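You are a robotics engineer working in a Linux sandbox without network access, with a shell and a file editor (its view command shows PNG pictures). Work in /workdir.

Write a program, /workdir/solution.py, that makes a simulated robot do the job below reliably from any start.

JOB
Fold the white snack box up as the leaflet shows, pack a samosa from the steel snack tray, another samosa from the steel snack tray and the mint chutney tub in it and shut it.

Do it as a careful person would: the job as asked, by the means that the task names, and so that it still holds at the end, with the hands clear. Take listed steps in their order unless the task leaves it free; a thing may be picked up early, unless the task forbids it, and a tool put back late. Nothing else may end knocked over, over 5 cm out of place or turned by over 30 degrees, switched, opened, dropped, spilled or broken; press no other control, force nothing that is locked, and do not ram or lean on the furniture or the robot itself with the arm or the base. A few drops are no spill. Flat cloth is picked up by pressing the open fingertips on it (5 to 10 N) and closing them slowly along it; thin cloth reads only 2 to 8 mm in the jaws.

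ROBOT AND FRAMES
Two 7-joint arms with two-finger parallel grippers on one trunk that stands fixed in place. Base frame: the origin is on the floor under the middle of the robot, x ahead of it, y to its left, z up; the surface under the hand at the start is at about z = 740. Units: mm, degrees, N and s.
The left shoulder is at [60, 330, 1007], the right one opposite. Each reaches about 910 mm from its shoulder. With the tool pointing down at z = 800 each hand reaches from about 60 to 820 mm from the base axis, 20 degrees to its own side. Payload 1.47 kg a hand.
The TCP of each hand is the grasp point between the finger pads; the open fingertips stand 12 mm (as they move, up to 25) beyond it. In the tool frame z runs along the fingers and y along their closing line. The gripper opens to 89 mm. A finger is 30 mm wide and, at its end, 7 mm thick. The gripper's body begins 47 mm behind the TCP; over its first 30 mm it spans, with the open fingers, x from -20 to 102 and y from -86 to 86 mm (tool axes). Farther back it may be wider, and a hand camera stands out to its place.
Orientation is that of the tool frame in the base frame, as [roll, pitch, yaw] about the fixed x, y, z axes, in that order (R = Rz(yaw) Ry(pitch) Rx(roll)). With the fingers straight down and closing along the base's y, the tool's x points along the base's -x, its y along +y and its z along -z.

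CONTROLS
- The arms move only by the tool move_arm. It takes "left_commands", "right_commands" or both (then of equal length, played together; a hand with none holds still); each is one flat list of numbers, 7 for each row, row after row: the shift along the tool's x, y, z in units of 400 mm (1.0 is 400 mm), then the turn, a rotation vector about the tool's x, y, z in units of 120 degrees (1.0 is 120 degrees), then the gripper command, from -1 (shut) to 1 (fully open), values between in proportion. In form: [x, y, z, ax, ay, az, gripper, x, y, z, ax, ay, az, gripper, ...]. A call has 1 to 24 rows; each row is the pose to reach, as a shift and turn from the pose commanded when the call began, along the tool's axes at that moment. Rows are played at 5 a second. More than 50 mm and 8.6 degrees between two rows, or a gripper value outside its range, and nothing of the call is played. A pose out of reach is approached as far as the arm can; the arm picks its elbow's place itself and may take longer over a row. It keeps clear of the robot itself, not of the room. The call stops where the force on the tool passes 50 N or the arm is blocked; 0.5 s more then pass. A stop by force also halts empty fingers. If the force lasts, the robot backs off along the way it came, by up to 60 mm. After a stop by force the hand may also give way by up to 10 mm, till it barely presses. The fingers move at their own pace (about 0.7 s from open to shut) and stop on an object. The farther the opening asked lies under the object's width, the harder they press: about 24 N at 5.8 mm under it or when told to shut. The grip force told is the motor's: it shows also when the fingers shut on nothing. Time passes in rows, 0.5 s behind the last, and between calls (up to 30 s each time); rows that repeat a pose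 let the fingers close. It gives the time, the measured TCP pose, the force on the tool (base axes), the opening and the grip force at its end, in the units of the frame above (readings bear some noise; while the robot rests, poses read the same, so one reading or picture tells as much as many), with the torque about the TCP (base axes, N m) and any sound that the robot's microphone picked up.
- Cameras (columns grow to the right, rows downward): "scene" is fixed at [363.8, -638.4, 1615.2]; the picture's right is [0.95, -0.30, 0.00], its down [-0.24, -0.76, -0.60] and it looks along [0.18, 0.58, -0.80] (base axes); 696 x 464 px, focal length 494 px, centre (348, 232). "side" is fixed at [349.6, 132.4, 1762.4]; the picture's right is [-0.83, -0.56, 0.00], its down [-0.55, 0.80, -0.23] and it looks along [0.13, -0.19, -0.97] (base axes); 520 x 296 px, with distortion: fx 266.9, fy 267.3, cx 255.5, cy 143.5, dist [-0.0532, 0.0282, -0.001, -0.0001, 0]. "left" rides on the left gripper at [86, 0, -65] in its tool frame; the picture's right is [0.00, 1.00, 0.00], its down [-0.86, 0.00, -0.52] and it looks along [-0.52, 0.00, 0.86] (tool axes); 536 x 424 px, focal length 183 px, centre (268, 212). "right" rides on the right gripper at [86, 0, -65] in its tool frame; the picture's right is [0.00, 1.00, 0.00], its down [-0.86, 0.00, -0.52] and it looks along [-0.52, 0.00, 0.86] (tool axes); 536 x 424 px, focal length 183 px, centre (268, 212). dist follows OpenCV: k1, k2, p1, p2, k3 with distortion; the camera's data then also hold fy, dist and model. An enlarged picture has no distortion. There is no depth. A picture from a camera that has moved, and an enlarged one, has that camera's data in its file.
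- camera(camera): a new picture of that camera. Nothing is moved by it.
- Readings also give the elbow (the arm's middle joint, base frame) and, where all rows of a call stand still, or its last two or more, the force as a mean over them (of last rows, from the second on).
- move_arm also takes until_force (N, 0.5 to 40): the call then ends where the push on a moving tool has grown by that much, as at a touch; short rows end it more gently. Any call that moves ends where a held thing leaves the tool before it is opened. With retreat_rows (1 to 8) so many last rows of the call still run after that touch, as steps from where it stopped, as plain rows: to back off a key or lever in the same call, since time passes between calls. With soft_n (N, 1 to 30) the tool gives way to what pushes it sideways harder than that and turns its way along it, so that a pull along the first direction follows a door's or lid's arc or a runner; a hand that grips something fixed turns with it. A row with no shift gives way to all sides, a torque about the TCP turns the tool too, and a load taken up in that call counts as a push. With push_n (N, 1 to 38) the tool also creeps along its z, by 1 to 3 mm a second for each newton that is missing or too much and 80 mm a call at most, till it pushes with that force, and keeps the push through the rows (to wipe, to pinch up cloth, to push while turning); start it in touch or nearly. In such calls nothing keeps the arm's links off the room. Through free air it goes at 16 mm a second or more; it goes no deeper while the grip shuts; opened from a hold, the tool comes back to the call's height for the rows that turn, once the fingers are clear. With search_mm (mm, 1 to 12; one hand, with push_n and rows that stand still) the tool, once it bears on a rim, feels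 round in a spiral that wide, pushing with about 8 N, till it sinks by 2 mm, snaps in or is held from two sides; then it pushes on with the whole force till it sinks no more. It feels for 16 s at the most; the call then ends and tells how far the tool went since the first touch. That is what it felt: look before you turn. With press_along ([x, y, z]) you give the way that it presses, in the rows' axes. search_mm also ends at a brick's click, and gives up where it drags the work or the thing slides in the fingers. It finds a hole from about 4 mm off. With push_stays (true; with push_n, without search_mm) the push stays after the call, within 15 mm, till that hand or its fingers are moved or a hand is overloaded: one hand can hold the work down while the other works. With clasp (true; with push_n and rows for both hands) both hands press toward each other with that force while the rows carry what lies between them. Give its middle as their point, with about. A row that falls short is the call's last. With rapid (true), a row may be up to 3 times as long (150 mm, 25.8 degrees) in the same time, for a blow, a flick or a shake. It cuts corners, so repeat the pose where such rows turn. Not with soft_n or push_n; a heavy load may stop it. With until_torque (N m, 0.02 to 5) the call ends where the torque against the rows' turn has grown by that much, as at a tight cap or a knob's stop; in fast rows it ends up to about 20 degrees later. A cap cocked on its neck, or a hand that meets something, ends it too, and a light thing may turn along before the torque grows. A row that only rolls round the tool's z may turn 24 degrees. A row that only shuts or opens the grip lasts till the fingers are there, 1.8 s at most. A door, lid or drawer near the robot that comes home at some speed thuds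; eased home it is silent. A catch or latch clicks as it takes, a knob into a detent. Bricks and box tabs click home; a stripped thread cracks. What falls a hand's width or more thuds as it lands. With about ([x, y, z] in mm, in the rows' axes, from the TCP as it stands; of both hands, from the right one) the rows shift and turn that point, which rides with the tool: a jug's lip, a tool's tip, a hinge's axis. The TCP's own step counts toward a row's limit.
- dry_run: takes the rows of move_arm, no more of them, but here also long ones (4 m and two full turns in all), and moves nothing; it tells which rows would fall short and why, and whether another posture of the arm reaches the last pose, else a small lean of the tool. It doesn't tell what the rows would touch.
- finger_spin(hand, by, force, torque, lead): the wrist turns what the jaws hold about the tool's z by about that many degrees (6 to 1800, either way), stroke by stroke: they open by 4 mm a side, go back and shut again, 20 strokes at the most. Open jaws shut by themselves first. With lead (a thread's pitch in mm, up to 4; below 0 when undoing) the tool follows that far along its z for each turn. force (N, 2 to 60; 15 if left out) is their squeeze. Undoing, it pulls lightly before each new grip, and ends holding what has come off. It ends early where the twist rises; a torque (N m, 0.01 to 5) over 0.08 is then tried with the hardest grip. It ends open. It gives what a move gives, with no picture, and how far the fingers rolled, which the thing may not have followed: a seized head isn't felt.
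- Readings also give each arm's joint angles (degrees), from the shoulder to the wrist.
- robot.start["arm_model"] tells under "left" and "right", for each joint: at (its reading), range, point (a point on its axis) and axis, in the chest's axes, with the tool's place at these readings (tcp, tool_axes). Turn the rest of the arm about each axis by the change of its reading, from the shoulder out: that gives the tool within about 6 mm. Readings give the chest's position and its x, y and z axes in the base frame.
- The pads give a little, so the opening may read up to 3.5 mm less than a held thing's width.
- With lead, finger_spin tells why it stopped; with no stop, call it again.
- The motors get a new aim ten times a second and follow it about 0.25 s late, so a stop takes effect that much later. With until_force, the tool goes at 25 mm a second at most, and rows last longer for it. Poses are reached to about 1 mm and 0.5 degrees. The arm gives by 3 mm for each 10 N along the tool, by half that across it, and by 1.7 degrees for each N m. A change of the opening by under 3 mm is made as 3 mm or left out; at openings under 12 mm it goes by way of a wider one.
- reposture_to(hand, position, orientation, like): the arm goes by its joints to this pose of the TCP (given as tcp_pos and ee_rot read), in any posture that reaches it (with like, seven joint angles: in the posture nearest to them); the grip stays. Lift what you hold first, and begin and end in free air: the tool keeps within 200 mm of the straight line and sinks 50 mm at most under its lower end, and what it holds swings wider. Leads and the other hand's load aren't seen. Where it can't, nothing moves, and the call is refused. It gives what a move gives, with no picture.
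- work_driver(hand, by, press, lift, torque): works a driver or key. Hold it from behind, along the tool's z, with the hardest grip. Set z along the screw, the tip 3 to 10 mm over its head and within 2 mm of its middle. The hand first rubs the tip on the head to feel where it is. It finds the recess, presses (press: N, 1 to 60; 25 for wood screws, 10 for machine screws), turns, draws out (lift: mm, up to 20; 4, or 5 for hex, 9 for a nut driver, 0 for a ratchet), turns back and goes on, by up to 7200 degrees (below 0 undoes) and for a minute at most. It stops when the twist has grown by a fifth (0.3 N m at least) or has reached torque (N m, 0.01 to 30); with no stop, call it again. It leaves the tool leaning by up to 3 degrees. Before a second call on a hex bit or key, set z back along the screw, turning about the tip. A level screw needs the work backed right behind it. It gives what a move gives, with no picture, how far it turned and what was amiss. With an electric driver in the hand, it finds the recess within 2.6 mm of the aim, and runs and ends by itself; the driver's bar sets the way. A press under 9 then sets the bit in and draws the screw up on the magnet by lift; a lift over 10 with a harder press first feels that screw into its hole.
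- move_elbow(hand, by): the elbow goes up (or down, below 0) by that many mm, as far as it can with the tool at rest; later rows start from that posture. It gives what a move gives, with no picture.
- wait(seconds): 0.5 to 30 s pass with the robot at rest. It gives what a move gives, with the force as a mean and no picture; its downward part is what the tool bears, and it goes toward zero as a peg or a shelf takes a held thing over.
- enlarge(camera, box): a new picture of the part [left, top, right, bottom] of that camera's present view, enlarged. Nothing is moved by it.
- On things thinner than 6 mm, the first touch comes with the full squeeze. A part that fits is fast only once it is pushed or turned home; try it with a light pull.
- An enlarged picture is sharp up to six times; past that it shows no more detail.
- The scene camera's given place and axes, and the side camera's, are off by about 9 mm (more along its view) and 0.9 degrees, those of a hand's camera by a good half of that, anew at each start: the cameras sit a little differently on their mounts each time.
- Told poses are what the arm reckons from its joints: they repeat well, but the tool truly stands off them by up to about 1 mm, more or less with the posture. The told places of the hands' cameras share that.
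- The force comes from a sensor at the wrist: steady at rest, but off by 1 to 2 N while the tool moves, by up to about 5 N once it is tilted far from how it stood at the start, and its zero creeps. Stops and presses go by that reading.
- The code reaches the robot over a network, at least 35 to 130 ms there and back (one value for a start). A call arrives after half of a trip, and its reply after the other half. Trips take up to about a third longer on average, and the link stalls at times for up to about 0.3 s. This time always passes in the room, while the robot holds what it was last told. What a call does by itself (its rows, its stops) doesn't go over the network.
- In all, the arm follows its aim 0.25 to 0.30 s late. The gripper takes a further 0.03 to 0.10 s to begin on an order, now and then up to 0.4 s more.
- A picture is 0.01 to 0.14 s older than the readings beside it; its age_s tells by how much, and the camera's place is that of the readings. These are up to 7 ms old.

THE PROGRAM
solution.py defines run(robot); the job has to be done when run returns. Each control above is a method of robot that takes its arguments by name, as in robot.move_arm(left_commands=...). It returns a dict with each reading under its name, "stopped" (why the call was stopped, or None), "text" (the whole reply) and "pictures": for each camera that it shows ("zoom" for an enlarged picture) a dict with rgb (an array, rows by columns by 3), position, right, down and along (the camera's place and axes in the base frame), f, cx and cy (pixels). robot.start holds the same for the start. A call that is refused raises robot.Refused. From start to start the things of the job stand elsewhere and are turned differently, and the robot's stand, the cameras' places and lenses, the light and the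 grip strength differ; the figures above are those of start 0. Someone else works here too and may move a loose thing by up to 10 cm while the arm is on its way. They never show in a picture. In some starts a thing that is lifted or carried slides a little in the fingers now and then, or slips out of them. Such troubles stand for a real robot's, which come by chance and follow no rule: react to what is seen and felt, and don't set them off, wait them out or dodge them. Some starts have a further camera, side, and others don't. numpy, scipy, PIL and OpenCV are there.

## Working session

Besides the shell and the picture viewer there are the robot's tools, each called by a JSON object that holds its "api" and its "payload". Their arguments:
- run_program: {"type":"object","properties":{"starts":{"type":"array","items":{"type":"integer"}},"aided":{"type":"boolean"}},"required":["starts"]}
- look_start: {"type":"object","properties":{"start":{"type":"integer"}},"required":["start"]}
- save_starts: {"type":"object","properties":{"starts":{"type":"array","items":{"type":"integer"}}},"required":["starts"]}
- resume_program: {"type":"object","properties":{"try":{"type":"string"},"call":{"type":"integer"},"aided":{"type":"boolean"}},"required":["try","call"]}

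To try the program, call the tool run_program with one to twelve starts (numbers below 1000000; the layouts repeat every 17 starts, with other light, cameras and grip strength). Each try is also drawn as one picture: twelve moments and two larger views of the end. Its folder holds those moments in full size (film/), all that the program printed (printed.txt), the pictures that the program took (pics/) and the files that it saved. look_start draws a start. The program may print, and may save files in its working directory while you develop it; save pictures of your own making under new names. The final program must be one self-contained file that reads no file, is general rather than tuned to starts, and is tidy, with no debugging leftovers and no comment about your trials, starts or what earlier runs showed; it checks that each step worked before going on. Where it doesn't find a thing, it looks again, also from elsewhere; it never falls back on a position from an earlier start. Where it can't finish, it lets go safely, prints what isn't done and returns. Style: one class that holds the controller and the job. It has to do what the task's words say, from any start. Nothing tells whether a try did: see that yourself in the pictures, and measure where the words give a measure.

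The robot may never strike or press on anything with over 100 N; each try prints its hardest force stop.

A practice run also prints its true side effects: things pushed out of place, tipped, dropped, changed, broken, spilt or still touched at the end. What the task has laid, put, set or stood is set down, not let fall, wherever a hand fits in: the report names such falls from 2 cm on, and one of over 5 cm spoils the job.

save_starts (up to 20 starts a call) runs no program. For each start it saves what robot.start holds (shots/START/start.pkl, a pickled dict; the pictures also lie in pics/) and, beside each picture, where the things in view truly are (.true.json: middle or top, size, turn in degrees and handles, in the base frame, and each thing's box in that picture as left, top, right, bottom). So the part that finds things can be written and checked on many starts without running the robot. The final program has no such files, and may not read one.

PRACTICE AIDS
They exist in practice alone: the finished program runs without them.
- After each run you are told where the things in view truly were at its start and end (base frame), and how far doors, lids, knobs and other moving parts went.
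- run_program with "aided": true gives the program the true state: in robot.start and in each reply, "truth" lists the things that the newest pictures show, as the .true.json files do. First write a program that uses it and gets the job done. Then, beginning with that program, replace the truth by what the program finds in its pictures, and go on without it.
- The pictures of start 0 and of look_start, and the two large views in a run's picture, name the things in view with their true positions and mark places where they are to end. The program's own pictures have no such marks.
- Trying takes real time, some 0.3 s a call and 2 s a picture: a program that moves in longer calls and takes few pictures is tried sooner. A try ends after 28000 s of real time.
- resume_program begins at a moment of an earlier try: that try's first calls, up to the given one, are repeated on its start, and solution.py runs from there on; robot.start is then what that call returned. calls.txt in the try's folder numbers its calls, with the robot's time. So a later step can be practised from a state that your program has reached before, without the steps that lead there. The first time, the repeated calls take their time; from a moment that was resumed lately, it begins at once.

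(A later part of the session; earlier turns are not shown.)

{"api": "run_program", "payload": {"starts": [214,215,216,217,218,219,220,221,222,223,224,225]}}

```text
start 214: the program ran to its end; ended at 818 s after 392 calls; force stops 0; side effects: none; picture: runs/106_start214/film.png
truly, at the start (base frame, mm): white snack box middle [452.0, -56.0, 741.0], turned 152.0 degrees; samosa middle [493.0, 303.0, 754.0], turned -126.0 degrees; white snack box inside top [451.0, -57.0, 742.0], turned 152.0 degrees; samosa middle [556.0, 248.0, 754.0], turned -76.0 degrees; mint chutney tub middle [616.0, 183.0, 756.0], turned -134.0 degrees; white snack box front wall middle [503.0, 39.0, 741.0], turned to -0.0 degrees (shut 90.0, open 0.0); white snack box back wall middle [400.0, -150.0, 741.0], turned to -0.0 degrees (shut 90.0, open 0.0); white snack box left side middle [561.0, -115.0, 741.0], turned to -0.0 degrees (shut 90.0, open 0.0); white snack box wall top middle [518.0, 66.0, 741.0], turned to 0.0 degrees (shut 90.0, open 0.0); white snack box right side middle [343.0, 3.0, 741.0], turned to -0.0 degrees (shut 90.0, open 0.0); white snack box left front ear middle [611.0, -21.0, 741.0], turned to -0.0 degrees (shut 90.0, open 0.0); white snack box inner wall middle [532.0, 92.0, 741.0], turned to 0.0 degrees (shut 90.0, open 0.0); white snack box right front ear middle [394.0, 97.0, 741.0], turned to -0.0 degrees (shut 90.0, open 0.0); white snack box left back ear middle [510.0, -208.0, 741.0], turned to 0.0 degrees (shut 90.0, open 0.0); white snack box right back ear middle [292.0, -90.0, 741.0], turned to 0.0 degrees (shut 90.0, open 0.0); white snack box lid middle [351.0, -242.0, 741.0], turned to 0.0 degrees (shut 90.0, open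 0.0)
truly, at the end (base frame, mm): white snack box middle [429.0, -59.0, 741.0], turned -178.0 degrees; samosa middle [379.0, -75.0, 752.0], turned 3.0 degrees; white snack box inside top [429.0, -60.0, 742.0], turned -178.0 degrees; samosa middle [480.0, -82.0, 752.0], turned -118.0 degrees; mint chutney tub middle [427.0, -35.0, 754.0], turned -116.0 degrees; white snack box wall top middle [425.0, 18.0, 797.0], turned to 88.2 degrees (shut 90.0, open 0.0); white snack box lid flap middle [426.0, 12.0, 773.0], turned to 87.7 degrees (shut 90.0, open 0.0); white snack box front wall middle [425.0, 21.0, 769.0], turned to 89.5 degrees (shut 90.0, open 0.0); white snack box inner wall middle [426.0, 16.0, 770.0], turned to 91.1 degrees (shut 90.0, open 0.0); white snack box right front ear middle [359.0, 16.0, 769.0], turned to 89.6 degrees (shut 90.0, open 0.0); white snack box left front ear middle [492.0, 21.0, 768.0], turned to 89.6 degrees (shut 90.0, open 0.0); white snack box lid middle [429.0, -65.0, 797.0], turned to 92.2 degrees (shut 90.0, open 0.0); white snack box left lid wing middle [519.0, -57.0, 775.0], turned to 95.7 degrees (shut 90.0, open 0.0); white snack box right lid wing middle [339.0, -65.0, 775.0], turned to 95.7 degrees (shut 90.0, open 0.0); white snack box left side middle [524.0, -55.0, 769.0], turned to 90.6 degrees (shut 90.0, open 0.0); white snack box right side middle [333.0, -63.0, 769.0], turned to 89.4 degrees (shut 90.0, open 0.0)
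truly, parts that move: white snack box front wall turns from 90 (shut) to 0 (open) degrees: -0 at the start, -0.1 to 90.6 on the way, 89.5 at the end; white snack box back wall turns from 90 (shut) to 0 (open) degrees: -0 at the start, -0.1 to 90.4 on the way, 87.9 at the end; white snack box left side turns from 90 (shut) to 0 (open) degrees: -0 at the start, -0 to 153.8 on the way, 90.6 at the end; white snack box wall top turns from 90 (shut) to 0 (open) degrees: 0 at the start, 0 to 91.4 on the way, 88.2 at the end; white snack box right side turns from 90 (shut) to 0 (open) degrees: -0 at the start, -0 to 155.4 on the way, 89.4 at the end; white snack box left front ear turns from 90 (shut) to 0 (open) degrees: -0 at the start, -43.4 to 153.7 on the way, 89.6 at the end; white snack box inner wall turns from 90 (shut) to 0 (open) degrees: 0 at the start, 0 to 137.2 on the way, 91.1 at the end; white snack box right front ear turns from 90 (shut) to 0 (open) degrees: -0 at the start, -50.7 to 154 on the way, 89.6 at the end
The box is folded, packed and shut.

start 215: the program ran to its end; ended at 893 s after 427 calls; force stops 0; side effects: none; picture: runs/106_start215/film.png
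truly, at the start (base frame, mm): white snack box middle [422.0, -239.0, 741.0], turned -151.0 degrees; samosa middle [312.0, 58.0, 754.0], turned -81.0 degrees; white snack box inside top [423.0, -240.0, 742.0], turned -151.0 degrees; samosa middle [396.0, 64.0, 754.0], turned -31.0 degrees; mint chutney tub middle [484.0, 59.0, 756.0], turned -89.0 degrees; steel snack tray middle [394.0, 58.0, 746.0], turned -89.0 degrees; white snack box lid middle [524.0, -425.0, 741.0], turned to 0.0 degrees (shut 90.0, open 0.0); white snack box back wall middle [474.0, -333.0, 741.0], turned to -0.0 degrees (shut 90.0, open 0.0); white snack box right lid wing middle [425.0, -483.0, 741.0], turned to 0.0 degrees (shut 90.0, open 0.0); white snack box left front ear middle [479.0, -86.0, 741.0], turned to -0.0 degrees (shut 90.0, open 0.0); white snack box lid flap middle [572.0, -512.0, 741.0], turned to -0.0 degrees (shut 90.0, open 0.0); white snack box left lid wing middle [626.0, -373.0, 741.0], turned to 0.0 degrees (shut 90.0, open 0.0); white snack box right back ear middle [365.0, -392.0, 741.0], turned to 0.0 degrees (shut 90.0, open 0.0); white snack box left back ear middle [582.0, -273.0, 741.0], turned to 0.0 degrees (shut 90.0, open 0.0); white snack box inner wall middle [341.0, -91.0, 741.0], turned to -0.0 degrees (shut 90.0, open 0.0); white snack box wall top middle [356.0, -118.0, 741.0], turned to -0.0 degrees (shut 90.0, open 0.0)
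truly, at the end (base frame, mm): white snack box middle [358.0, -204.0, 741.0], turned -174.0 degrees; samosa middle [313.0, -223.0, 752.0], turned 6.0 degrees; white snack box inside top [358.0, -205.0, 742.0], turned -174.0 degrees; samosa middle [404.0, -215.0, 752.0], turned 6.0 degrees; mint chutney tub middle [355.0, -182.0, 754.0], turned -54.0 degrees; white snack box wall top middle [350.0, -127.0, 797.0], turned to 85.9 degrees (shut 90.0, open 0.0); white snack box lid flap middle [350.0, -133.0, 775.0], turned to 88.4 degrees (shut 90.0, open 0.0); white snack box front wall middle [350.0, -125.0, 769.0], turned to 89.5 degrees (shut 90.0, open 0.0); white snack box inner wall middle [350.0, -130.0, 770.0], turned to 93.3 degrees (shut 90.0, open 0.0); white snack box right front ear middle [283.0, -134.0, 769.0], turned to 89.6 degrees (shut 90.0, open 0.0); white snack box left front ear middle [416.0, -121.0, 769.0], turned to 89.6 degrees (shut 90.0, open 0.0); white snack box lid middle [358.0, -210.0, 798.0], turned to 91.5 degrees (shut 90.0, open 0.0); white snack box right lid wing middle [268.0, -215.0, 776.0], turned to 94.8 degrees (shut 90.0, open 0.0); white snack box left lid wing middle [448.0, -197.0, 776.0], turned to 95.4 degrees (shut 90.0, open 0.0); white snack box right side middle [262.0, -214.0, 769.0], turned to 89.7 degrees (shut 90.0, open 0.0); white snack box left side middle [453.0, -195.0, 769.0], turned to 89.4 degrees (shut 90.0, open 0.0)
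truly, parts that move: white snack box lid turns from 90 (shut) to 0 (open) degrees: 0 at the start, -1.7 to 92 on the way, 91.5 at the end; white snack box back wall turns from 90 (shut) to 0 (open) degrees: -0 at the start, -0.1 to 90.4 on the way, 87.8 at the end; white snack box right lid wing turns from 90 (shut) to 0 (open) degrees: 0 at the start, 0 to 162.2 on the way, 94.8 at the end; white snack box left front ear turns from 90 (shut) to 0 (open) degrees: -0 at the start, -49.8 to 154.2 on the way, 89.6 at the end; white snack box lid flap turns from 90 (shut) to 0 (open) degrees: -0 at the start, -0 to 146.4 on the way, 88.4 at the end; white snack box left lid wing turns from 90 (shut) to 0 (open) degrees: 0 at the start, 0 to 163.2 on the way, 95.4 at the end; white snack box right back ear turns from 90 (shut) to 0 (open) degrees: 0 at the start, -46.3 to 154.2 on the way, 89.5 at the end; white snack box left back ear turns from 90 (shut) to 0 (open) degrees: 0 at the start, -49.7 to 155.5 on the way, 88.6 at the end
The box is folded, packed and shut.

start 216: the program ran to its end; ended at 818 s after 385 calls; force stops 0; side effects: none; picture: runs/106_start216/film.png
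truly, at the start (base frame, mm): white snack box middle [492.0, -145.0, 741.0], turned 151.0 degrees; samosa middle [585.0, 330.0, 754.0], turned -171.0 degrees; white snack box inside top [492.0, -146.0, 742.0], turned 151.0 degrees; samosa middle [592.0, 247.0, 754.0], turned -121.0 degrees; mint chutney tub middle [588.0, 158.0, 756.0], turned -179.0 degrees; white snack box front wall middle [545.0, -51.0, 741.0], turned to -0.0 degrees (shut 90.0, open 0.0); white snack box wall top middle [559.0, -24.0, 741.0], turned to -0.0 degrees (shut 90.0, open 0.0); white snack box left front ear middle [652.0, -112.0, 741.0], turned to -0.0 degrees (shut 90.0, open 0.0); white snack box inner wall middle [574.0, 2.0, 741.0], turned to -0.0 degrees (shut 90.0, open 0.0); white snack box left side middle [601.0, -205.0, 741.0], turned to -0.0 degrees (shut 90.0, open 0.0); white snack box right front ear middle [436.0, 8.0, 741.0], turned to -0.0 degrees (shut 90.0, open 0.0); snack box leaflet middle [859.0, -129.0, 873.0], turned -105.0 degrees; white snack box right side middle [384.0, -85.0, 741.0], turned to 0.0 degrees (shut 90.0, open 0.0); white snack box back wall middle [440.0, -239.0, 741.0], turned to -0.0 degrees (shut 90.0, open 0.0); white snack box left back ear middle [549.0, -298.0, 741.0], turned to 0.0 degrees (shut 90.0, open 0.0); steel snack tray middle [586.0, 248.0, 746.0], turned -179.0 degrees
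truly, at the end (base frame, mm): white snack box middle [479.0, -123.0, 741.0], turned 176.0 degrees; samosa middle [426.0, -145.0, 752.0], turned 115.0 degrees; white snack box inside top [479.0, -124.0, 742.0], turned 176.0 degrees; samosa middle [528.0, -152.0, 752.0], turned -125.0 degrees; mint chutney tub middle [480.0, -100.0, 754.0], turned -123.0 degrees; white snack box wall top middle [485.0, -46.0, 797.0], turned to 88.4 degrees (shut 90.0, open 0.0); white snack box lid flap middle [485.0, -52.0, 773.0], turned to 87.7 degrees (shut 90.0, open 0.0); white snack box front wall middle [485.0, -44.0, 769.0], turned to 89.5 degrees (shut 90.0, open 0.0); white snack box inner wall middle [485.0, -49.0, 770.0], turned to 90.8 degrees (shut 90.0, open 0.0); white snack box left front ear middle [552.0, -51.0, 769.0], turned to 89.6 degrees (shut 90.0, open 0.0); white snack box right front ear middle [419.0, -41.0, 768.0], turned to 89.6 degrees (shut 90.0, open 0.0); white snack box lid middle [479.0, -129.0, 797.0], turned to 92.2 degrees (shut 90.0, open 0.0); white snack box right lid wing middle [389.0, -118.0, 775.0], turned to 95.2 degrees (shut 90.0, open 0.0); white snack box left lid wing middle [570.0, -131.0, 775.0], turned to 95.2 degrees (shut 90.0, open 0.0); white snack box right side middle [384.0, -116.0, 769.0], turned to 91.2 degrees (shut 90.0, open 0.0); white snack box left side middle [575.0, -130.0, 769.0], turned to 89.4 degrees (shut 90.0, open 0.0)
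truly, parts that move: white snack box front wall turns from 90 (shut) to 0 (open) degrees: -0 at the start, -0.1 to 90.6 on the way, 89.5 at the end; white snack box wall top turns from 90 (shut) to 0 (open) degrees: -0 at the start, -0 to 91.8 on the way, 88.4 at the end; white snack box left front ear turns from 90 (shut) to 0 (open) degrees: -0 at the start, -48.8 to 153.4 on the way, 89.6 at the end; white snack box inner wall turns from 90 (shut) to 0 (open) degrees: -0 at the start, -0 to 138.1 on the way, 90.8 at the end; white snack box left side turns from 90 (shut) to 0 (open) degrees: -0 at the start, -0 to 155.1 on the way, 89.4 at the end; white snack box right front ear turns from 90 (shut) to 0 (open) degrees: -0 at the start, -54.5 to 152.8 on the way, 89.6 at the end; white snack box right side turns from 90 (shut) to 0 (open) degrees: 0 at the start, 0 to 156.3 on the way, 91.2 at the end; white snack box back wall turns from 90 (shut) to 0 (open) degrees: -0 at the start, -0.1 to 90.4 on the way, 87.9 at the end
The box is folded, packed and shut.

start 217: the program ran to its end; ended at 859 s after 398 calls; force stops 0; side effects: none; picture: runs/106_start217/film.png
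truly, at the start (base frame, mm): white snack box middle [415.0, -154.0, 741.0], turned 164.0 degrees; samosa middle [432.0, 256.0, 754.0], turned -129.0 degrees; white snack box inside top [414.0, -155.0, 742.0], turned 164.0 degrees; samosa middle [492.0, 198.0, 754.0], turned -79.0 degrees; mint chutney tub middle [548.0, 129.0, 756.0], turned -137.0 degrees; white snack box front wall middle [445.0, -51.0, 741.0], turned to -0.0 degrees (shut 90.0, open 0.0); white snack box wall top middle [454.0, -22.0, 741.0], turned to -0.0 degrees (shut 90.0, open 0.0); white snack box left side middle [534.0, -189.0, 741.0], turned to 0.0 degrees (shut 90.0, open 0.0); white snack box left front ear middle [564.0, -87.0, 741.0], turned to -0.0 degrees (shut 90.0, open 0.0); white snack box inner wall middle [462.0, 7.0, 741.0], turned to -0.0 degrees (shut 90.0, open 0.0); steel snack tray middle [487.0, 195.0, 746.0], turned -137.0 degrees; white snack box back wall middle [384.0, -257.0, 741.0], turned to -0.0 degrees (shut 90.0, open 0.0); white snack box right side middle [296.0, -119.0, 741.0], turned to -0.0 degrees (shut 90.0, open 0.0); white snack box right front ear middle [326.0, -17.0, 741.0], turned to -0.0 degrees (shut 90.0, open 0.0); white snack box left back ear middle [503.0, -291.0, 741.0], turned to 0.0 degrees (shut 90.0, open 0.0); white snack box right back ear middle [266.0, -221.0, 741.0], turned to 0.0 degrees (shut 90.0, open 0.0)
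truly, at the end (base frame, mm): white snack box middle [423.0, -166.0, 741.0], turned 179.0 degrees; samosa middle [384.0, -192.0, 752.0], turned -120.0 degrees; samosa middle [475.0, -192.0, 752.0], turned -120.0 degrees; mint chutney tub middle [422.0, -142.0, 754.0], turned -122.0 degrees; white snack box wall top middle [424.0, -88.0, 797.0], turned to 88.2 degrees (shut 90.0, open 0.0); white snack box lid flap middle [424.0, -94.0, 774.0], turned to 88.0 degrees (shut 90.0, open 0.0); white snack box front wall middle [424.0, -86.0, 769.0], turned to 89.5 degrees (shut 90.0, open 0.0); white snack box inner wall middle [424.0, -91.0, 770.0], turned to 91.1 degrees (shut 90.0, open 0.0); white snack box lid middle [423.0, -171.0, 797.0], turned to 91.9 degrees (shut 90.0, open 0.0); white snack box right lid wing middle [333.0, -166.0, 775.0], turned to 95.5 degrees (shut 90.0, open 0.0); white snack box left lid wing middle [513.0, -168.0, 775.0], turned to 96.4 degrees (shut 90.0, open 0.0); white snack box right side middle [327.0, -165.0, 769.0], turned to 89.7 degrees (shut 90.0, open 0.0); white snack box left side middle [519.0, -166.0, 769.0], turned to 90.3 degrees (shut 90.0, open 0.0); white snack box back wall middle [423.0, -246.0, 769.0], turned to 87.9 degrees (shut 90.0, open 0.0); white snack box right back ear middle [356.0, -242.0, 769.0], turned to 89.5 degrees (shut 90.0, open 0.0); white snack box left back ear middle [489.0, -244.0, 769.0], turned to 89.5 degrees (shut 90.0, open 0.0)
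truly, parts that move: white snack box front wall turns from 90 (shut) to 0 (open) degrees: -0 at the start, -0.1 to 90.6 on the way, 89.5 at the end; white snack box wall top turns from 90 (shut) to 0 (open) degrees: -0 at the start, -0 to 91.7 on the way, 88.2 at the end; white snack box left side turns from 90 (shut) to 0 (open) degrees: 0 at the start, 0 to 153.7 on the way, 90.3 at the end; white snack box left front ear turns from 90 (shut) to 0 (open) degrees: -0 at the start, -43.2 to 153.5 on the way, 89.6 at the end; white snack box inner wall turns from 90 (shut) to 0 (open) degrees: -0 at the start, -0 to 138.5 on the way, 91.1 at the end; white snack box back wall turns from 90 (shut) to 0 (open) degrees: -0 at the start, -0.1 to 90.4 on the way, 87.9 at the end; white snack box right side turns from 90 (shut) to 0 (open) degrees: -0 at the start, -0 to 154.3 on the way, 89.7 at the end; white snack box right front ear turns from 90 (shut) to 0 (open) degrees: -0 at the start, -46.3 to 152.6 on the way, 89.6 at the end
The box is folded, packed and shut.

start 218: the program ran to its end; ended at 780 s after 375 calls; force stops 0; side effects: none; picture: runs/106_start218/film.png
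truly, at the start (base frame, mm): white snack box middle [480.0, -107.0, 741.0], turned 143.0 degrees; samosa middle [617.0, 245.0, 754.0], turned -50.0 degrees; white snack box inside top [479.0, -108.0, 742.0], turned 143.0 degrees; samosa middle [535.0, 267.0, 754.0], turned -100.0 degrees; mint chutney tub middle [699.0, 213.0, 756.0], turned -108.0 degrees; white snack box back wall middle [415.0, -192.0, 741.0], turned to -0.0 degrees (shut 90.0, open 0.0); white snack box right side middle [381.0, -32.0, 741.0], turned to 0.0 degrees (shut 90.0, open 0.0); steel snack tray middle [613.0, 241.0, 746.0], turned -108.0 degrees; white snack box right back ear middle [317.0, -117.0, 741.0], turned to 0.0 degrees (shut 90.0, open 0.0); white snack box left side middle [579.0, -182.0, 741.0], turned to -0.0 degrees (shut 90.0, open 0.0); white snack box left back ear middle [514.0, -266.0, 741.0], turned to 0.0 degrees (shut 90.0, open 0.0); white snack box front wall middle [545.0, -21.0, 741.0], turned to -0.0 degrees (shut 90.0, open 0.0); white snack box lid middle [352.0, -275.0, 741.0], turned to -0.0 degrees (shut 90.0, open 0.0); white snack box wall top middle [564.0, 3.0, 741.0], turned to -0.0 degrees (shut 90.0, open 0.0); white snack box right front ear middle [446.0, 53.0, 741.0], turned to -0.0 degrees (shut 90.0, open 0.0); white snack box right lid wing middle [258.0, -209.0, 741.0], turned to 0.0 degrees (shut 90.0, open 0.0)
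truly, at the end (base frame, mm): white snack box middle [466.0, -103.0, 741.0], turned 177.0 degrees; samosa middle [420.0, -113.0, 752.0], turned -3.0 degrees; white snack box inside top [466.0, -104.0, 742.0], turned 177.0 degrees; samosa middle [515.0, -130.0, 752.0], turned -124.0 degrees; mint chutney tub middle [467.0, -78.0, 754.0], turned -102.0 degrees; white snack box wall top middle [471.0, -26.0, 797.0], turned to 88.6 degrees (shut 90.0, open 0.0); white snack box front wall middle [471.0, -23.0, 769.0], turned to 89.5 degrees (shut 90.0, open 0.0); white snack box inner wall middle [471.0, -28.0, 770.0], turned to 90.6 degrees (shut 90.0, open 0.0); white snack box lid flap middle [471.0, -32.0, 770.0], turned to 86.8 degrees (shut 90.0, open 0.0); white snack box left front ear middle [537.0, -30.0, 769.0], turned to 89.6 degrees (shut 90.0, open 0.0); white snack box right front ear middle [404.0, -22.0, 769.0], turned to 89.6 degrees (shut 90.0, open 0.0); white snack box lid middle [466.0, -109.0, 796.0], turned to 93.1 degrees (shut 90.0, open 0.0); white snack box left lid wing middle [556.0, -110.0, 774.0], turned to 97.8 degrees (shut 90.0, open 0.0); white snack box right lid wing middle [376.0, -100.0, 774.0], turned to 95.7 degrees (shut 90.0, open 0.0); white snack box left side middle [562.0, -109.0, 769.0], turned to 90.0 degrees (shut 90.0, open 0.0); white snack box right side middle [370.0, -97.0, 769.0], turned to 89.9 degrees (shut 90.0, open 0.0)
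truly, parts that move: white snack box back wall turns from 90 (shut) to 0 (open) degrees: -0 at the start, -0 to 90.4 on the way, 87.9 at the end; white snack box right side turns from 90 (shut) to 0 (open) degrees: 0 at the start, 0 to 154.2 on the way, 89.9 at the end; white snack box right back ear turns from 90 (shut) to 0 (open) degrees: 0 at the start, -45.5 to 153.5 on the way, 89.5 at the end; white snack box left side turns from 90 (shut) to 0 (open) degrees: -0 at the start, -0 to 154.9 on the way, 90 at the end; white snack box left back ear turns from 90 (shut) to 0 (open) degrees: 0 at the start, -48.1 to 153.5 on the way, 89.5 at the end; white snack box front wall turns from 90 (shut) to 0 (open) degrees: -0 at the start, -0.2 to 90.6 on the way, 89.5 at the end; white snack box lid turns from 90 (shut) to 0 (open) degrees: -0 at the start, -1.6 to 93.1 on the way, 93.1 at the end; white snack box wall top turns from 90 (shut) to 0 (open) degrees: -0 at the start, -0 to 92.4 on the way, 88.6 at the end
The box is folded, packed and shut.

start 219: the program ran to its end; ended at 774 s after 370 calls; force stops 0; side effects: none; picture: runs/106_start219/film.png
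truly, at the start (base frame, mm): white snack box middle [555.0, -158.0, 741.0], turned 159.0 degrees; samosa middle [765.0, 139.0, 754.0], turned 52.0 degrees; white snack box inside top [554.0, -159.0, 742.0], turned 159.0 degrees; samosa middle [703.0, 196.0, 754.0], turned 102.0 degrees; mint chutney tub middle [647.0, 264.0, 756.0], turned 44.0 degrees; white snack box right side middle [439.0, -114.0, 741.0], turned to 0.0 degrees (shut 90.0, open 0.0); white snack box right back ear middle [401.0, -214.0, 741.0], turned to 0.0 degrees (shut 90.0, open 0.0); white snack box right front ear middle [477.0, -15.0, 741.0], turned to -0.0 degrees (shut 90.0, open 0.0); white snack box back wall middle [517.0, -259.0, 741.0], turned to -0.0 degrees (shut 90.0, open 0.0); white snack box front wall middle [593.0, -57.0, 741.0], turned to -0.0 degrees (shut 90.0, open 0.0); white snack box right lid wing middle [371.0, -319.0, 741.0], turned to 0.0 degrees (shut 90.0, open 0.0); white snack box wall top middle [604.0, -29.0, 741.0], turned to -0.0 degrees (shut 90.0, open 0.0); white snack box lid middle [480.0, -356.0, 741.0], turned to 0.0 degrees (shut 90.0, open 0.0); white snack box inner wall middle [614.0, -1.0, 741.0], turned to -0.0 degrees (shut 90.0, open 0.0); white snack box left side middle [671.0, -202.0, 741.0], turned to 0.0 degrees (shut 90.0, open 0.0); white snack box left back ear middle [633.0, -301.0, 741.0], turned to 0.0 degrees (shut 90.0, open 0.0)
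truly, at the end (base frame, mm): white snack box middle [518.0, -77.0, 741.0], turned -173.0 degrees; samosa middle [466.0, -109.0, 752.0], turned 125.0 degrees; samosa middle [564.0, -87.0, 752.0], turned 6.0 degrees; mint chutney tub middle [513.0, -55.0, 754.0], turned 65.0 degrees; white snack box wall top middle [508.0, 0.0, 797.0], turned to 87.5 degrees (shut 90.0, open 0.0); white snack box lid flap middle [509.0, -7.0, 772.0], turned to 87.6 degrees (shut 90.0, open 0.0); white snack box front wall middle [508.0, 2.0, 769.0], turned to 89.5 degrees (shut 90.0, open 0.0); white snack box inner wall middle [509.0, -3.0, 770.0], turned to 91.8 degrees (shut 90.0, open 0.0); white snack box left front ear middle [575.0, 7.0, 769.0], turned to 89.6 degrees (shut 90.0, open 0.0); white snack box lid middle [518.0, -83.0, 797.0], turned to 92.3 degrees (shut 90.0, open 0.0); white snack box right lid wing middle [428.0, -90.0, 775.0], turned to 95.2 degrees (shut 90.0, open 0.0); white snack box left lid wing middle [608.0, -68.0, 775.0], turned to 95.7 degrees (shut 90.0, open 0.0); white snack box right side middle [423.0, -89.0, 769.0], turned to 90.6 degrees (shut 90.0, open 0.0); white snack box left side middle [613.0, -66.0, 769.0], turned to 89.7 degrees (shut 90.0, open 0.0); white snack box back wall middle [527.0, -158.0, 769.0], turned to 87.9 degrees (shut 90.0, open 0.0); white snack box right back ear middle [461.0, -162.0, 768.0], turned to 89.6 degrees (shut 90.0, open 0.0)
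truly, parts that move: white snack box right side turns from 90 (shut) to 0 (open) degrees: 0 at the start, 0 to 154.8 on the way, 90.6 at the end; white snack box right back ear turns from 90 (shut) to 0 (open) degrees: 0 at the start, -48 to 153.7 on the way, 89.6 at the end; white snack box right front ear turns from 90 (shut) to 0 (open) degrees: -0 at the start, -48.1 to 153.4 on the way, 89.6 at the end; white snack box back wall turns from 90 (shut) to 0 (open) degrees: -0 at the start, -0 to 90.4 on the way, 87.9 at the end; white snack box front wall turns from 90 (shut) to 0 (open) degrees: -0 at the start, -0.1 to 90.5 on the way, 89.5 at the end; white snack box right lid wing turns from 90 (shut) to 0 (open) degrees: 0 at the start, 0 to 162.8 on the way, 95.2 at the end; white snack box wall top turns from 90 (shut) to 0 (open) degrees: -0 at the start, -0 to 91.3 on the way, 87.5 at the end; white snack box lid turns from 90 (shut) to 0 (open) degrees: 0 at the start, -1.7 to 93.3 on the way, 92.3 at the end
The box is folded, packed and shut.

start 220: the program ran to its end; ended at 801 s after 387 calls; force stops 0; side effects: none; picture: runs/106_start220/film.png
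truly, at the start (base frame, mm): white snack box middle [473.0, -171.0, 741.0], turned 171.0 degrees; samosa middle [618.0, 134.0, 754.0], turned 166.0 degrees; white snack box inside top [473.0, -172.0, 742.0], turned 171.0 degrees; samosa middle [696.0, 164.0, 754.0], turned 116.0 degrees; mint chutney tub middle [532.0, 111.0, 756.0], turned 108.0 degrees; white snack box right side middle [350.0, -153.0, 741.0], turned to -0.0 degrees (shut 90.0, open 0.0); white snack box front wall middle [489.0, -65.0, 741.0], turned to -0.0 degrees (shut 90.0, open 0.0); white snack box back wall middle [457.0, -278.0, 741.0], turned to -0.0 degrees (shut 90.0, open 0.0); white snack box right front ear middle [366.0, -47.0, 741.0], turned to -0.0 degrees (shut 90.0, open 0.0); white snack box right back ear middle [335.0, -258.0, 741.0], turned to 0.0 degrees (shut 90.0, open 0.0); white snack box wall top middle [494.0, -35.0, 741.0], turned to 0.0 degrees (shut 90.0, open 0.0); white snack box left side middle [596.0, -190.0, 741.0], turned to 0.0 degrees (shut 90.0, open 0.0); white snack box inner wall middle [498.0, -5.0, 741.0], turned to 0.0 degrees (shut 90.0, open 0.0); white snack box left front ear middle [611.0, -84.0, 741.0], turned to -0.0 degrees (shut 90.0, open 0.0); white snack box left back ear middle [579.0, -295.0, 741.0], turned to 0.0 degrees (shut 90.0, open 0.0); white snack box lid middle [441.0, -381.0, 741.0], turned to 0.0 degrees (shut 90.0, open 0.0)
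truly, at the end (base frame, mm): white snack box middle [437.0, -165.0, 741.0], turned 177.0 degrees; samosa middle [395.0, -187.0, 752.0], turned -123.0 degrees; white snack box inside top [437.0, -166.0, 742.0], turned 177.0 degrees; samosa middle [480.0, -181.0, 752.0], turned -3.0 degrees; mint chutney tub middle [437.0, -142.0, 754.0], turned 120.0 degrees; white snack box wall top middle [440.0, -87.0, 797.0], turned to 87.5 degrees (shut 90.0, open 0.0); white snack box lid flap middle [440.0, -94.0, 772.0], turned to 87.5 degrees (shut 90.0, open 0.0); white snack box front wall middle [440.0, -85.0, 769.0], turned to 89.5 degrees (shut 90.0, open 0.0); white snack box inner wall middle [440.0, -90.0, 770.0], turned to 91.8 degrees (shut 90.0, open 0.0); white snack box right front ear middle [374.0, -85.0, 769.0], turned to 89.6 degrees (shut 90.0, open 0.0); white snack box left front ear middle [507.0, -91.0, 769.0], turned to 89.6 degrees (shut 90.0, open 0.0); white snack box lid middle [437.0, -171.0, 797.0], turned to 92.5 degrees (shut 90.0, open 0.0); white snack box right lid wing middle [346.0, -163.0, 775.0], turned to 95.6 degrees (shut 90.0, open 0.0); white snack box left lid wing middle [527.0, -171.0, 775.0], turned to 95.8 degrees (shut 90.0, open 0.0); white snack box right side middle [341.0, -161.0, 769.0], turned to 89.9 degrees (shut 90.0, open 0.0); white snack box left side middle [533.0, -169.0, 769.0], turned to 90.1 degrees (shut 90.0, open 0.0)
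truly, parts that move: white snack box right side turns from 90 (shut) to 0 (open) degrees: -0 at the start, -0 to 154.4 on the way, 89.9 at the end; white snack box front wall turns from 90 (shut) to 0 (open) degrees: -0 at the start, -0.1 to 90.6 on the way, 89.5 at the end; white snack box back wall turns from 90 (shut) to 0 (open) degrees: -0 at the start, -0 to 90.4 on the way, 87.9 at the end; white snack box right front ear turns from 90 (shut) to 0 (open) degrees: -0 at the start, -46.9 to 154.1 on the way, 89.6 at the end; white snack box right back ear turns from 90 (shut) to 0 (open) degrees: 0 at the start, -46.8 to 154.7 on the way, 89.5 at the end; white snack box wall top turns from 90 (shut) to 0 (open) degrees: 0 at the start, 0 to 91.1 on the way, 87.5 at the end; white snack box left side turns from 90 (shut) to 0 (open) degrees: 0 at the start, 0 to 155.5 on the way, 90.1 at the end; white snack box inner wall turns from 90 (shut) to 0 (open) degrees: 0 at the start, 0 to 139.4 on the way, 91.8 at the end
The box is folded, packed and shut.

start 221: the program ran to its end; ended at 808 s after 383 calls; force stops 0; side effects: none; picture: runs/106_start221/film.png
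truly, at the start (base frame, mm): white snack box middle [499.0, -129.0, 741.0], turned -158.0 degrees; samosa middle [565.0, 157.0, 756.0], turned 92.0 degrees; white snack box inside top [499.0, -130.0, 742.0], turned -158.0 degrees; samosa middle [617.0, 91.0, 756.0], turned 42.0 degrees; mint chutney tub middle [520.0, 233.0, 757.0], turned 34.0 degrees; white snack box front wall middle [459.0, -29.0, 741.0], turned to 0.0 degrees (shut 90.0, open 0.0); white snack box right side middle [384.0, -175.0, 741.0], turned to 0.0 degrees (shut 90.0, open 0.0); white snack box right front ear middle [345.0, -76.0, 741.0], turned to 0.0 degrees (shut 90.0, open 0.0); white snack box wall top middle [448.0, -1.0, 741.0], turned to 0.0 degrees (shut 90.0, open 0.0); white snack box inner wall middle [437.0, 27.0, 741.0], turned to 0.0 degrees (shut 90.0, open 0.0); white snack box back wall middle [539.0, -229.0, 741.0], turned to -0.0 degrees (shut 90.0, open 0.0); white snack box right back ear middle [424.0, -274.0, 741.0], turned to -0.0 degrees (shut 90.0, open 0.0); white snack box left side middle [614.0, -83.0, 741.0], turned to -0.2 degrees (shut 90.0, open 0.0); white snack box left front ear middle [574.0, 16.0, 741.0], turned to -0.0 degrees (shut 90.0, open 0.0); white snack box left back ear middle [653.0, -182.0, 741.0], turned to 0.0 degrees (shut 90.0, open 0.0); white snack box lid middle [577.0, -326.0, 741.0], turned to -0.0 degrees (shut 90.0, open 0.0)
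truly, at the end (base frame, mm): white snack box middle [461.0, -140.0, 741.0], turned -165.0 degrees; samosa middle [416.0, -179.0, 752.0], turned 134.0 degrees; samosa middle [508.0, -144.0, 752.0], turned 15.0 degrees; mint chutney tub middle [454.0, -118.0, 754.0], turned 64.0 degrees; white snack box wall top middle [441.0, -65.0, 797.0], turned to 87.4 degrees (shut 90.0, open 0.0); white snack box lid flap middle [443.0, -71.0, 775.0], turned to 88.3 degrees (shut 90.0, open 0.0); white snack box front wall middle [441.0, -63.0, 769.0], turned to 89.5 degrees (shut 90.0, open 0.0); white snack box inner wall middle [442.0, -68.0, 770.0], turned to 91.8 degrees (shut 90.0, open 0.0); white snack box left front ear middle [506.0, -48.0, 769.0], turned to 89.6 degrees (shut 90.0, open 0.0); white snack box right front ear middle [377.0, -82.0, 769.0], turned to 89.6 degrees (shut 90.0, open 0.0); white snack box lid middle [463.0, -145.0, 798.0], turned to 91.6 degrees (shut 90.0, open 0.0); white snack box left lid wing middle [549.0, -118.0, 776.0], turned to 95.5 degrees (shut 90.0, open 0.0); white snack box right lid wing middle [374.0, -165.0, 776.0], turned to 96.3 degrees (shut 90.0, open 0.0); white snack box left side middle [554.0, -116.0, 769.0], turned to 89.7 degrees (shut 90.0, open 0.0); white snack box right side middle [368.0, -165.0, 769.0], turned to 90.0 degrees (shut 90.0, open 0.0); white snack box back wall middle [482.0, -218.0, 769.0], turned to 87.8 degrees (shut 90.0, open 0.0)
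truly, parts that move: white snack box front wall turns from 90 (shut) to 0 (open) degrees: 0 at the start, -0.1 to 90.6 on the way, 89.5 at the end; white snack box right side turns from 90 (shut) to 0 (open) degrees: 0 at the start, 0 to 154.9 on the way, 90 at the end; white snack box right front ear turns from 90 (shut) to 0 (open) degrees: 0 at the start, -48.5 to 154 on the way, 89.6 at the end; white snack box wall top turns from 90 (shut) to 0 (open) degrees: 0 at the start, 0 to 90.9 on the way, 87.4 at the end; white snack box inner wall turns from 90 (shut) to 0 (open) degrees: 0 at the start, 0 to 138.7 on the way, 91.8 at the end; white snack box back wall turns from 90 (shut) to 0 (open) degrees: -0 at the start, -0 to 90.4 on the way, 87.8 at the end; white snack box right back ear turns from 90 (shut) to 0 (open) degrees: -0 at the start, -48.4 to 154.6 on the way, 89.5 at the end; white snack box left side turns from 90 (shut) to 0 (open) degrees: -0.2 at the start, -0.2 to 154.9 on the way, 89.7 at the end
The box is folded, packed and shut.

start 222: the program ran to its end; ended at 889 s after 427 calls; force stops 0; side effects: none; picture: runs/106_start222/film.png
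truly, at the start (base frame, mm): white snack box middle [440.0, -240.0, 741.0], turned 180.0 degrees; samosa middle [380.0, 48.0, 754.0], turned -49.0 degrees; white snack box inside top [440.0, -242.0, 742.0], turned 180.0 degrees; samosa middle [447.0, 98.0, 754.0], turned 1.0 degrees; mint chutney tub middle [524.0, 142.0, 756.0], turned -57.0 degrees; steel snack tray middle [449.0, 92.0, 746.0], turned -57.0 degrees; white snack box front wall middle [440.0, -133.0, 741.0], turned to -0.0 degrees (shut 90.0, open 0.0); white snack box right side middle [316.0, -240.0, 741.0], turned to -0.0 degrees (shut 90.0, open 0.0); white snack box wall top middle [440.0, -102.0, 741.0], turned to -0.0 degrees (shut 90.0, open 0.0); white snack box right front ear middle [316.0, -133.0, 741.0], turned to -0.0 degrees (shut 90.0, open 0.0); white snack box inner wall middle [440.0, -72.0, 741.0], turned to -0.0 degrees (shut 90.0, open 0.0); white snack box back wall middle [440.0, -348.0, 741.0], turned to -0.0 degrees (shut 90.0, open 0.0); white snack box left side middle [564.0, -241.0, 741.0], turned to 0.0 degrees (shut 90.0, open 0.0); white snack box right back ear middle [316.0, -347.0, 741.0], turned to 0.0 degrees (shut 90.0, open 0.0); white snack box left front ear middle [564.0, -134.0, 741.0], turned to -0.0 degrees (shut 90.0, open 0.0); white snack box left back ear middle [563.0, -347.0, 741.0], turned to 0.0 degrees (shut 90.0, open 0.0)
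truly, at the end (base frame, mm): white snack box middle [511.0, -115.0, 741.0], turned 161.0 degrees; samosa middle [461.0, -111.0, 752.0], turned -20.0 degrees; white snack box wall top middle [537.0, -42.0, 797.0], turned to 87.4 degrees (shut 90.0, open 0.0); white snack box front wall middle [537.0, -40.0, 769.0], turned to 89.5 degrees (shut 90.0, open 0.0); white snack box lid flap middle [535.0, -48.0, 772.0], turned to 87.3 degrees (shut 90.0, open 0.0); white snack box inner wall middle [536.0, -45.0, 770.0], turned to 91.9 degrees (shut 90.0, open 0.0); white snack box left front ear middle [600.0, -65.0, 769.0], turned to 89.6 degrees (shut 90.0, open 0.0); white snack box lid middle [509.0, -121.0, 796.0], turned to 92.6 degrees (shut 90.0, open 0.0); white snack box left lid wing middle [595.0, -147.0, 774.0], turned to 96.9 degrees (shut 90.0, open 0.0); white snack box right lid wing middle [425.0, -87.0, 774.0], turned to 96.1 degrees (shut 90.0, open 0.0); white snack box left side middle [602.0, -148.0, 769.0], turned to 89.4 degrees (shut 90.0, open 0.0); white snack box right side middle [420.0, -83.0, 769.0], turned to 90.1 degrees (shut 90.0, open 0.0); steel snack tray middle [449.0, 95.0, 746.0], turned -57.0 degrees; white snack box back wall middle [484.0, -191.0, 769.0], turned to 87.9 degrees (shut 90.0, open 0.0); white snack box left back ear middle [548.0, -211.0, 769.0], turned to 89.5 degrees (shut 90.0, open 0.0); white snack box right back ear middle [422.0, -166.0, 769.0], turned to 89.5 degrees (shut 90.0, open 0.0)
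truly, parts that move: white snack box front wall turns from 90 (shut) to 0 (open) degrees: -0 at the start, -0.1 to 90.6 on the way, 89.5 at the end; white snack box right side turns from 90 (shut) to 0 (open) degrees: -0 at the start, -0 to 154.7 on the way, 90.1 at the end; white snack box wall top turns from 90 (shut) to 0 (open) degrees: -0 at the start, -0 to 91.5 on the way, 87.4 at the end; white snack box right front ear turns from 90 (shut) to 0 (open) degrees: -0 at the start, -47.7 to 154.1 on the way, 89.6 at the end; white snack box inner wall turns from 90 (shut) to 0 (open) degrees: -0 at the start, -0 to 136.5 on the way, 91.9 at the end; white snack box back wall turns from 90 (shut) to 0 (open) degrees: -0 at the start, -0 to 90.4 on the way, 87.9 at the end; white snack box left side turns from 90 (shut) to 0 (open) degrees: 0 at the start, 0 to 153.8 on the way, 89.4 at the end; white snack box right back ear turns from 90 (shut) to 0 (open) degrees: 0 at the start, -47.6 to 154.9 on the way, 89.5 at the end
The box is folded, packed and shut.

start 223: the program ran to its end; ended at 856 s after 411 calls; force stops 0; side effects: none; picture: runs/106_start223/film.png
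truly, at the start (base frame, mm): white snack box middle [384.0, -26.0, 741.0], turned -178.0 degrees; samosa middle [483.0, 213.0, 756.0], turned 91.0 degrees; white snack box inside top [384.0, -27.0, 742.0], turned -178.0 degrees; samosa middle [400.0, 219.0, 756.0], turned 141.0 degrees; mint chutney tub middle [313.0, 236.0, 757.0], turned 83.0 degrees; white snack box left side middle [508.0, -22.0, 741.0], turned to 0.0 degrees (shut 90.0, open 0.0); white snack box left front ear middle [504.0, 85.0, 741.0], turned to -0.0 degrees (shut 90.0, open 0.0); roti cloth middle [506.0, 581.0, 753.0], its own corners [[430.0, 586.0, 741.0], [506.0, 628.0, 741.0], [632.0, 632.0, 741.0], [519.0, 530.0, 741.0]], 30% lying open; white snack box left back ear middle [511.0, -128.0, 741.0], turned to 0.0 degrees (shut 90.0, open 0.0); steel snack tray middle [402.0, 225.0, 747.0], turned 83.0 degrees; snack box leaflet middle [773.0, -120.0, 873.0], turned -91.0 degrees; white snack box front wall middle [380.0, 82.0, 741.0], turned to 0.0 degrees (shut 90.0, open 0.0); white snack box back wall middle [387.0, -134.0, 741.0], turned to 0.1 degrees (shut 90.0, open 0.0); white snack box wall top middle [379.0, 112.0, 741.0], turned to -0.1 degrees (shut 90.0, open 0.0); white snack box inner wall middle [378.0, 142.0, 741.0], turned to -0.1 degrees (shut 90.0, open 0.0); white snack box left lid wing middle [506.0, -237.0, 741.0], turned to 0.0 degrees (shut 90.0, open 0.0)
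truly, at the end (base frame, mm): white snack box middle [447.0, -108.0, 741.0], turned -179.0 degrees; samosa middle [406.0, -133.0, 752.0], turned -119.0 degrees; white snack box inside top [447.0, -109.0, 742.0], turned -179.0 degrees; samosa middle [489.0, -119.0, 752.0], turned 1.0 degrees; mint chutney tub middle [446.0, -84.0, 754.0], turned 159.0 degrees; white snack box wall top middle [445.0, -30.0, 797.0], turned to 86.9 degrees (shut 90.0, open 0.0); white snack box lid flap middle [445.0, -37.0, 774.0], turned to 88.2 degrees (shut 90.0, open 0.0); white snack box front wall middle [445.0, -28.0, 769.0], turned to 89.5 degrees (shut 90.0, open 0.0); white snack box inner wall middle [445.0, -33.0, 770.0], turned to 92.4 degrees (shut 90.0, open 0.0); white snack box right front ear middle [379.0, -32.0, 769.0], turned to 89.6 degrees (shut 90.0, open 0.0); white snack box left front ear middle [512.0, -29.0, 769.0], turned to 89.6 degrees (shut 90.0, open 0.0); white snack box lid middle [447.0, -113.0, 798.0], turned to 91.7 degrees (shut 90.0, open 0.0); white snack box right lid wing middle [357.0, -111.0, 776.0], turned to 95.7 degrees (shut 90.0, open 0.0); white snack box left lid wing middle [537.0, -108.0, 776.0], turned to 95.7 degrees (shut 90.0, open 0.0); white snack box right side middle [351.0, -110.0, 769.0], turned to 89.9 degrees (shut 90.0, open 0.0); white snack box left side middle [543.0, -106.0, 769.0], turned to 89.7 degrees (shut 90.0, open 0.0)
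truly, parts that move: white snack box left side turns from 90 (shut) to 0 (open) degrees: 0 at the start, 0 to 152.2 on the way, 89.7 at the end; white snack box left front ear turns from 90 (shut) to 0 (open) degrees: -0 at the start, -36.6 to 153.7 on the way, 89.6 at the end; white snack box left back ear turns from 90 (shut) to 0 (open) degrees: 0 at the start, -36.5 to 152.6 on the way, 89.5 at the end; white snack box front wall turns from 90 (shut) to 0 (open) degrees: 0 at the start, -0.1 to 90.6 on the way, 89.5 at the end; white snack box back wall turns from 90 (shut) to 0 (open) degrees: 0.1 at the start, -0.1 to 90.4 on the way, 87.9 at the end; white snack box wall top turns from 90 (shut) to 0 (open) degrees: -0.1 at the start, -0.1 to 91.4 on the way, 86.9 at the end; white snack box inner wall turns from 90 (shut) to 0 (open) degrees: -0.1 at the start, -0.1 to 138.9 on the way, 92.4 at the end; white snack box left lid wing turns from 90 (shut) to 0 (open) degrees: 0 at the start, 0 to 163.4 on the way, 95.7 at the end
The box is folded, packed and shut.

start 224: the program ran to its end; ended at 836 s after 382 calls; force stops 0; side effects: none; picture: runs/106_start224/film.png
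truly, at the start (base frame, mm): white snack box middle [382.0, -186.0, 741.0], turned -174.0 degrees; samosa middle [564.0, 197.0, 754.0], turned 92.0 degrees; white snack box inside top [382.0, -187.0, 742.0], turned -174.0 degrees; samosa middle [615.0, 130.0, 754.0], turned 42.0 degrees; mint chutney tub middle [520.0, 274.0, 756.0], turned 34.0 degrees; white snack box left front ear middle [494.0, -67.0, 741.0], turned to -0.0 degrees (shut 90.0, open 0.0); white snack box left side middle [506.0, -173.0, 741.0], turned to 0.0 degrees (shut 90.0, open 0.0); white snack box front wall middle [371.0, -79.0, 741.0], turned to -0.0 degrees (shut 90.0, open 0.0); white snack box wall top middle [368.0, -49.0, 741.0], turned to -0.0 degrees (shut 90.0, open 0.0); white snack box inner wall middle [364.0, -19.0, 741.0], turned to -0.0 degrees (shut 90.0, open 0.0); white snack box left back ear middle [517.0, -279.0, 741.0], turned to 0.0 degrees (shut 90.0, open 0.0); white snack box back wall middle [394.0, -293.0, 741.0], turned to -0.0 degrees (shut 90.0, open 0.0); steel snack tray middle [570.0, 199.0, 746.0], turned 34.0 degrees; snack box leaflet middle [708.0, -205.0, 873.0], turned -101.0 degrees; white snack box right front ear middle [248.0, -93.0, 741.0], turned to -0.0 degrees (shut 90.0, open 0.0); white snack box right side middle [259.0, -199.0, 741.0], turned to -0.0 degrees (shut 90.0, open 0.0)
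truly, at the end (base frame, mm): white snack box middle [393.0, -174.0, 741.0], turned -177.0 degrees; samosa middle [341.0, -201.0, 752.0], turned 121.0 degrees; white snack box inside top [393.0, -175.0, 742.0], turned -177.0 degrees; samosa middle [438.0, -184.0, 752.0], turned 4.0 degrees; mint chutney tub middle [391.0, -148.0, 754.0], turned 52.0 degrees; white snack box wall top middle [388.0, -97.0, 797.0], turned to 87.6 degrees (shut 90.0, open 0.0); white snack box lid flap middle [389.0, -103.0, 773.0], turned to 87.8 degrees (shut 90.0, open 0.0); white snack box front wall middle [388.0, -94.0, 769.0], turned to 89.5 degrees (shut 90.0, open 0.0); white snack box inner wall middle [389.0, -99.0, 770.0], turned to 91.7 degrees (shut 90.0, open 0.0); white snack box left front ear middle [455.0, -93.0, 769.0], turned to 89.6 degrees (shut 90.0, open 0.0); white snack box right front ear middle [322.0, -101.0, 769.0], turned to 89.6 degrees (shut 90.0, open 0.0); white snack box lid middle [393.0, -180.0, 797.0], turned to 92.1 degrees (shut 90.0, open 0.0); white snack box left lid wing middle [483.0, -170.0, 775.0], turned to 97.1 degrees (shut 90.0, open 0.0); white snack box right lid wing middle [303.0, -181.0, 775.0], turned to 95.9 degrees (shut 90.0, open 0.0); white snack box left side middle [489.0, -168.0, 769.0], turned to 89.7 degrees (shut 90.0, open 0.0); white snack box right side middle [297.0, -180.0, 769.0], turned to 89.9 degrees (shut 90.0, open 0.0)
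truly, parts that move: white snack box left front ear turns from 90 (shut) to 0 (open) degrees: -0 at the start, -42.2 to 152.9 on the way, 89.6 at the end; white snack box left side turns from 90 (shut) to 0 (open) degrees: 0 at the start, 0 to 153.5 on the way, 89.7 at the end; white snack box front wall turns from 90 (shut) to 0 (open) degrees: -0 at the start, -0.1 to 90.6 on the way, 89.5 at the end; white snack box wall top turns from 90 (shut) to 0 (open) degrees: -0 at the start, -0 to 91 on the way, 87.6 at the end; white snack box inner wall turns from 90 (shut) to 0 (open) degrees: -0 at the start, -0 to 139.1 on the way, 91.7 at the end; white snack box left back ear turns from 90 (shut) to 0 (open) degrees: 0 at the start, -42.1 to 153.7 on the way, 89.5 at the end; white snack box back wall turns from 90 (shut) to 0 (open) degrees: -0 at the start, -0 to 90.4 on the way, 87.9 at the end; white snack box right front ear turns from 90 (shut) to 0 (open) degrees: -0 at the start, -50.7 to 153.5 on the way, 89.6 at the end
The box is folded, packed and shut.

start 225: the program ran to its end; ended at 504 s after 237 calls; force stops 0; side effects: none; picture: runs/106_start225/film.png
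truly, at the start (base frame, mm): white snack box middle [408.0, -214.0, 741.0], turned -175.0 degrees; samosa middle [552.0, 200.0, 754.0], turned 127.0 degrees; white snack box inside top [408.0, -216.0, 742.0], turned -175.0 degrees; samosa middle [632.0, 175.0, 754.0], turned 77.0 degrees; mint chutney tub middle [472.0, 237.0, 756.0], turned 69.0 degrees; snack box leaflet middle [717.0, -186.0, 873.0], turned -102.0 degrees; white snack box left back ear middle [541.0, -309.0, 741.0], turned to 0.0 degrees (shut 90.0, open 0.0); white snack box left side middle [532.0, -203.0, 741.0], turned to 0.0 degrees (shut 90.0, open 0.0); white snack box left lid wing middle [542.0, -418.0, 741.0], turned to 0.0 degrees (shut 90.0, open 0.0); white snack box back wall middle [418.0, -322.0, 741.0], turned to -0.0 degrees (shut 90.0, open 0.0); white snack box left front ear middle [521.0, -97.0, 741.0], turned to -0.0 degrees (shut 90.0, open 0.0); white snack box lid middle [428.0, -425.0, 741.0], turned to 0.0 degrees (shut 90.0, open 0.0); white snack box front wall middle [398.0, -107.0, 741.0], turned to -0.0 degrees (shut 90.0, open 0.0); white snack box wall top middle [395.0, -77.0, 741.0], turned to 0.0 degrees (shut 90.0, open 0.0); white snack box inner wall middle [392.0, -47.0, 741.0], turned to 0.0 degrees (shut 90.0, open 0.0); white snack box lid flap middle [438.0, -525.0, 741.0], turned to -0.0 degrees (shut 90.0, open 0.0)
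truly, at the end (base frame, mm): white snack box middle [400.0, -178.0, 741.0], turned -178.0 degrees; samosa middle [552.0, 200.0, 754.0], turned 127.0 degrees; white snack box inside top [400.0, -179.0, 742.0], turned -178.0 degrees; samosa middle [632.0, 175.0, 754.0], turned 77.0 degrees; mint chutney tub middle [472.0, 237.0, 756.0], turned 69.0 degrees; white snack box lid flap middle [409.0, -456.0, 861.0], turned to 1.4 degrees (shut 90.0, open 0.0); white snack box wall top middle [398.0, -101.0, 797.0], turned to 85.5 degrees (shut 90.0, open 0.0); white snack box inner wall middle [398.0, -104.0, 770.0], turned to 93.7 degrees (shut 90.0, open 0.0); white snack box front wall middle [397.0, -98.0, 769.0], turned to 89.5 degrees (shut 90.0, open 0.0); white snack box left front ear middle [464.0, -99.0, 769.0], turned to 89.6 degrees (shut 90.0, open 0.0); white snack box right front ear middle [331.0, -103.0, 769.0], turned to 89.6 degrees (shut 90.0, open 0.0); white snack box lid middle [406.0, -371.0, 809.0], turned to -0.9 degrees (shut 90.0, open 0.0); white snack box left side middle [496.0, -175.0, 769.0], turned to 90.2 degrees (shut 90.0, open 0.0); white snack box right side middle [304.0, -181.0, 769.0], turned to 89.9 degrees (shut 90.0, open 0.0); white snack box left lid wing middle [521.0, -370.0, 811.0], turned to 0.1 degrees (shut 90.0, open 0.0); white snack box right lid wing middle [292.0, -378.0, 811.0], turned to 0.1 degrees (shut 90.0, open 0.0)
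truly, parts that move: white snack box left back ear turns from 90 (shut) to 0 (open) degrees: 0 at the start, -45.5 to 155.9 on the way, 88.9 at the end; white snack box left side turns from 90 (shut) to 0 (open) degrees: 0 at the start, 0 to 154.3 on the way, 90.2 at the end; white snack box left lid wing turns from 90 (shut) to 0 (open) degrees: 0 at the start, 0 to 0.1 on the way, 0.1 at the end; white snack box back wall turns from 90 (shut) to 0 (open) degrees: -0 at the start, -0 to 32.4 on the way, 31.7 at the end; white snack box left front ear turns from 90 (shut) to 0 (open) degrees: -0 at the start, -45.5 to 153.6 on the way, 89.6 at the end; white snack box lid turns from 90 (shut) to 0 (open) degrees: 0 at the start, -1.5 to 13.4 on the way, -0.9 at the end; white snack box front wall turns from 90 (shut) to 0 (open) degrees: -0 at the start, -0.1 to 90.6 on the way, 89.5 at the end; white snack box wall top turns from 90 (shut) to 0 (open) degrees: 0 at the start, 0 to 91.2 on the way, 85.5 at the end
back wall: the back wall has not risen; trying again
back wall: the box was lost from sight; trying again
Stopped: the box was lost from sight. Not done: back wall, flap, far wing, near wing, packing, lid.
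```

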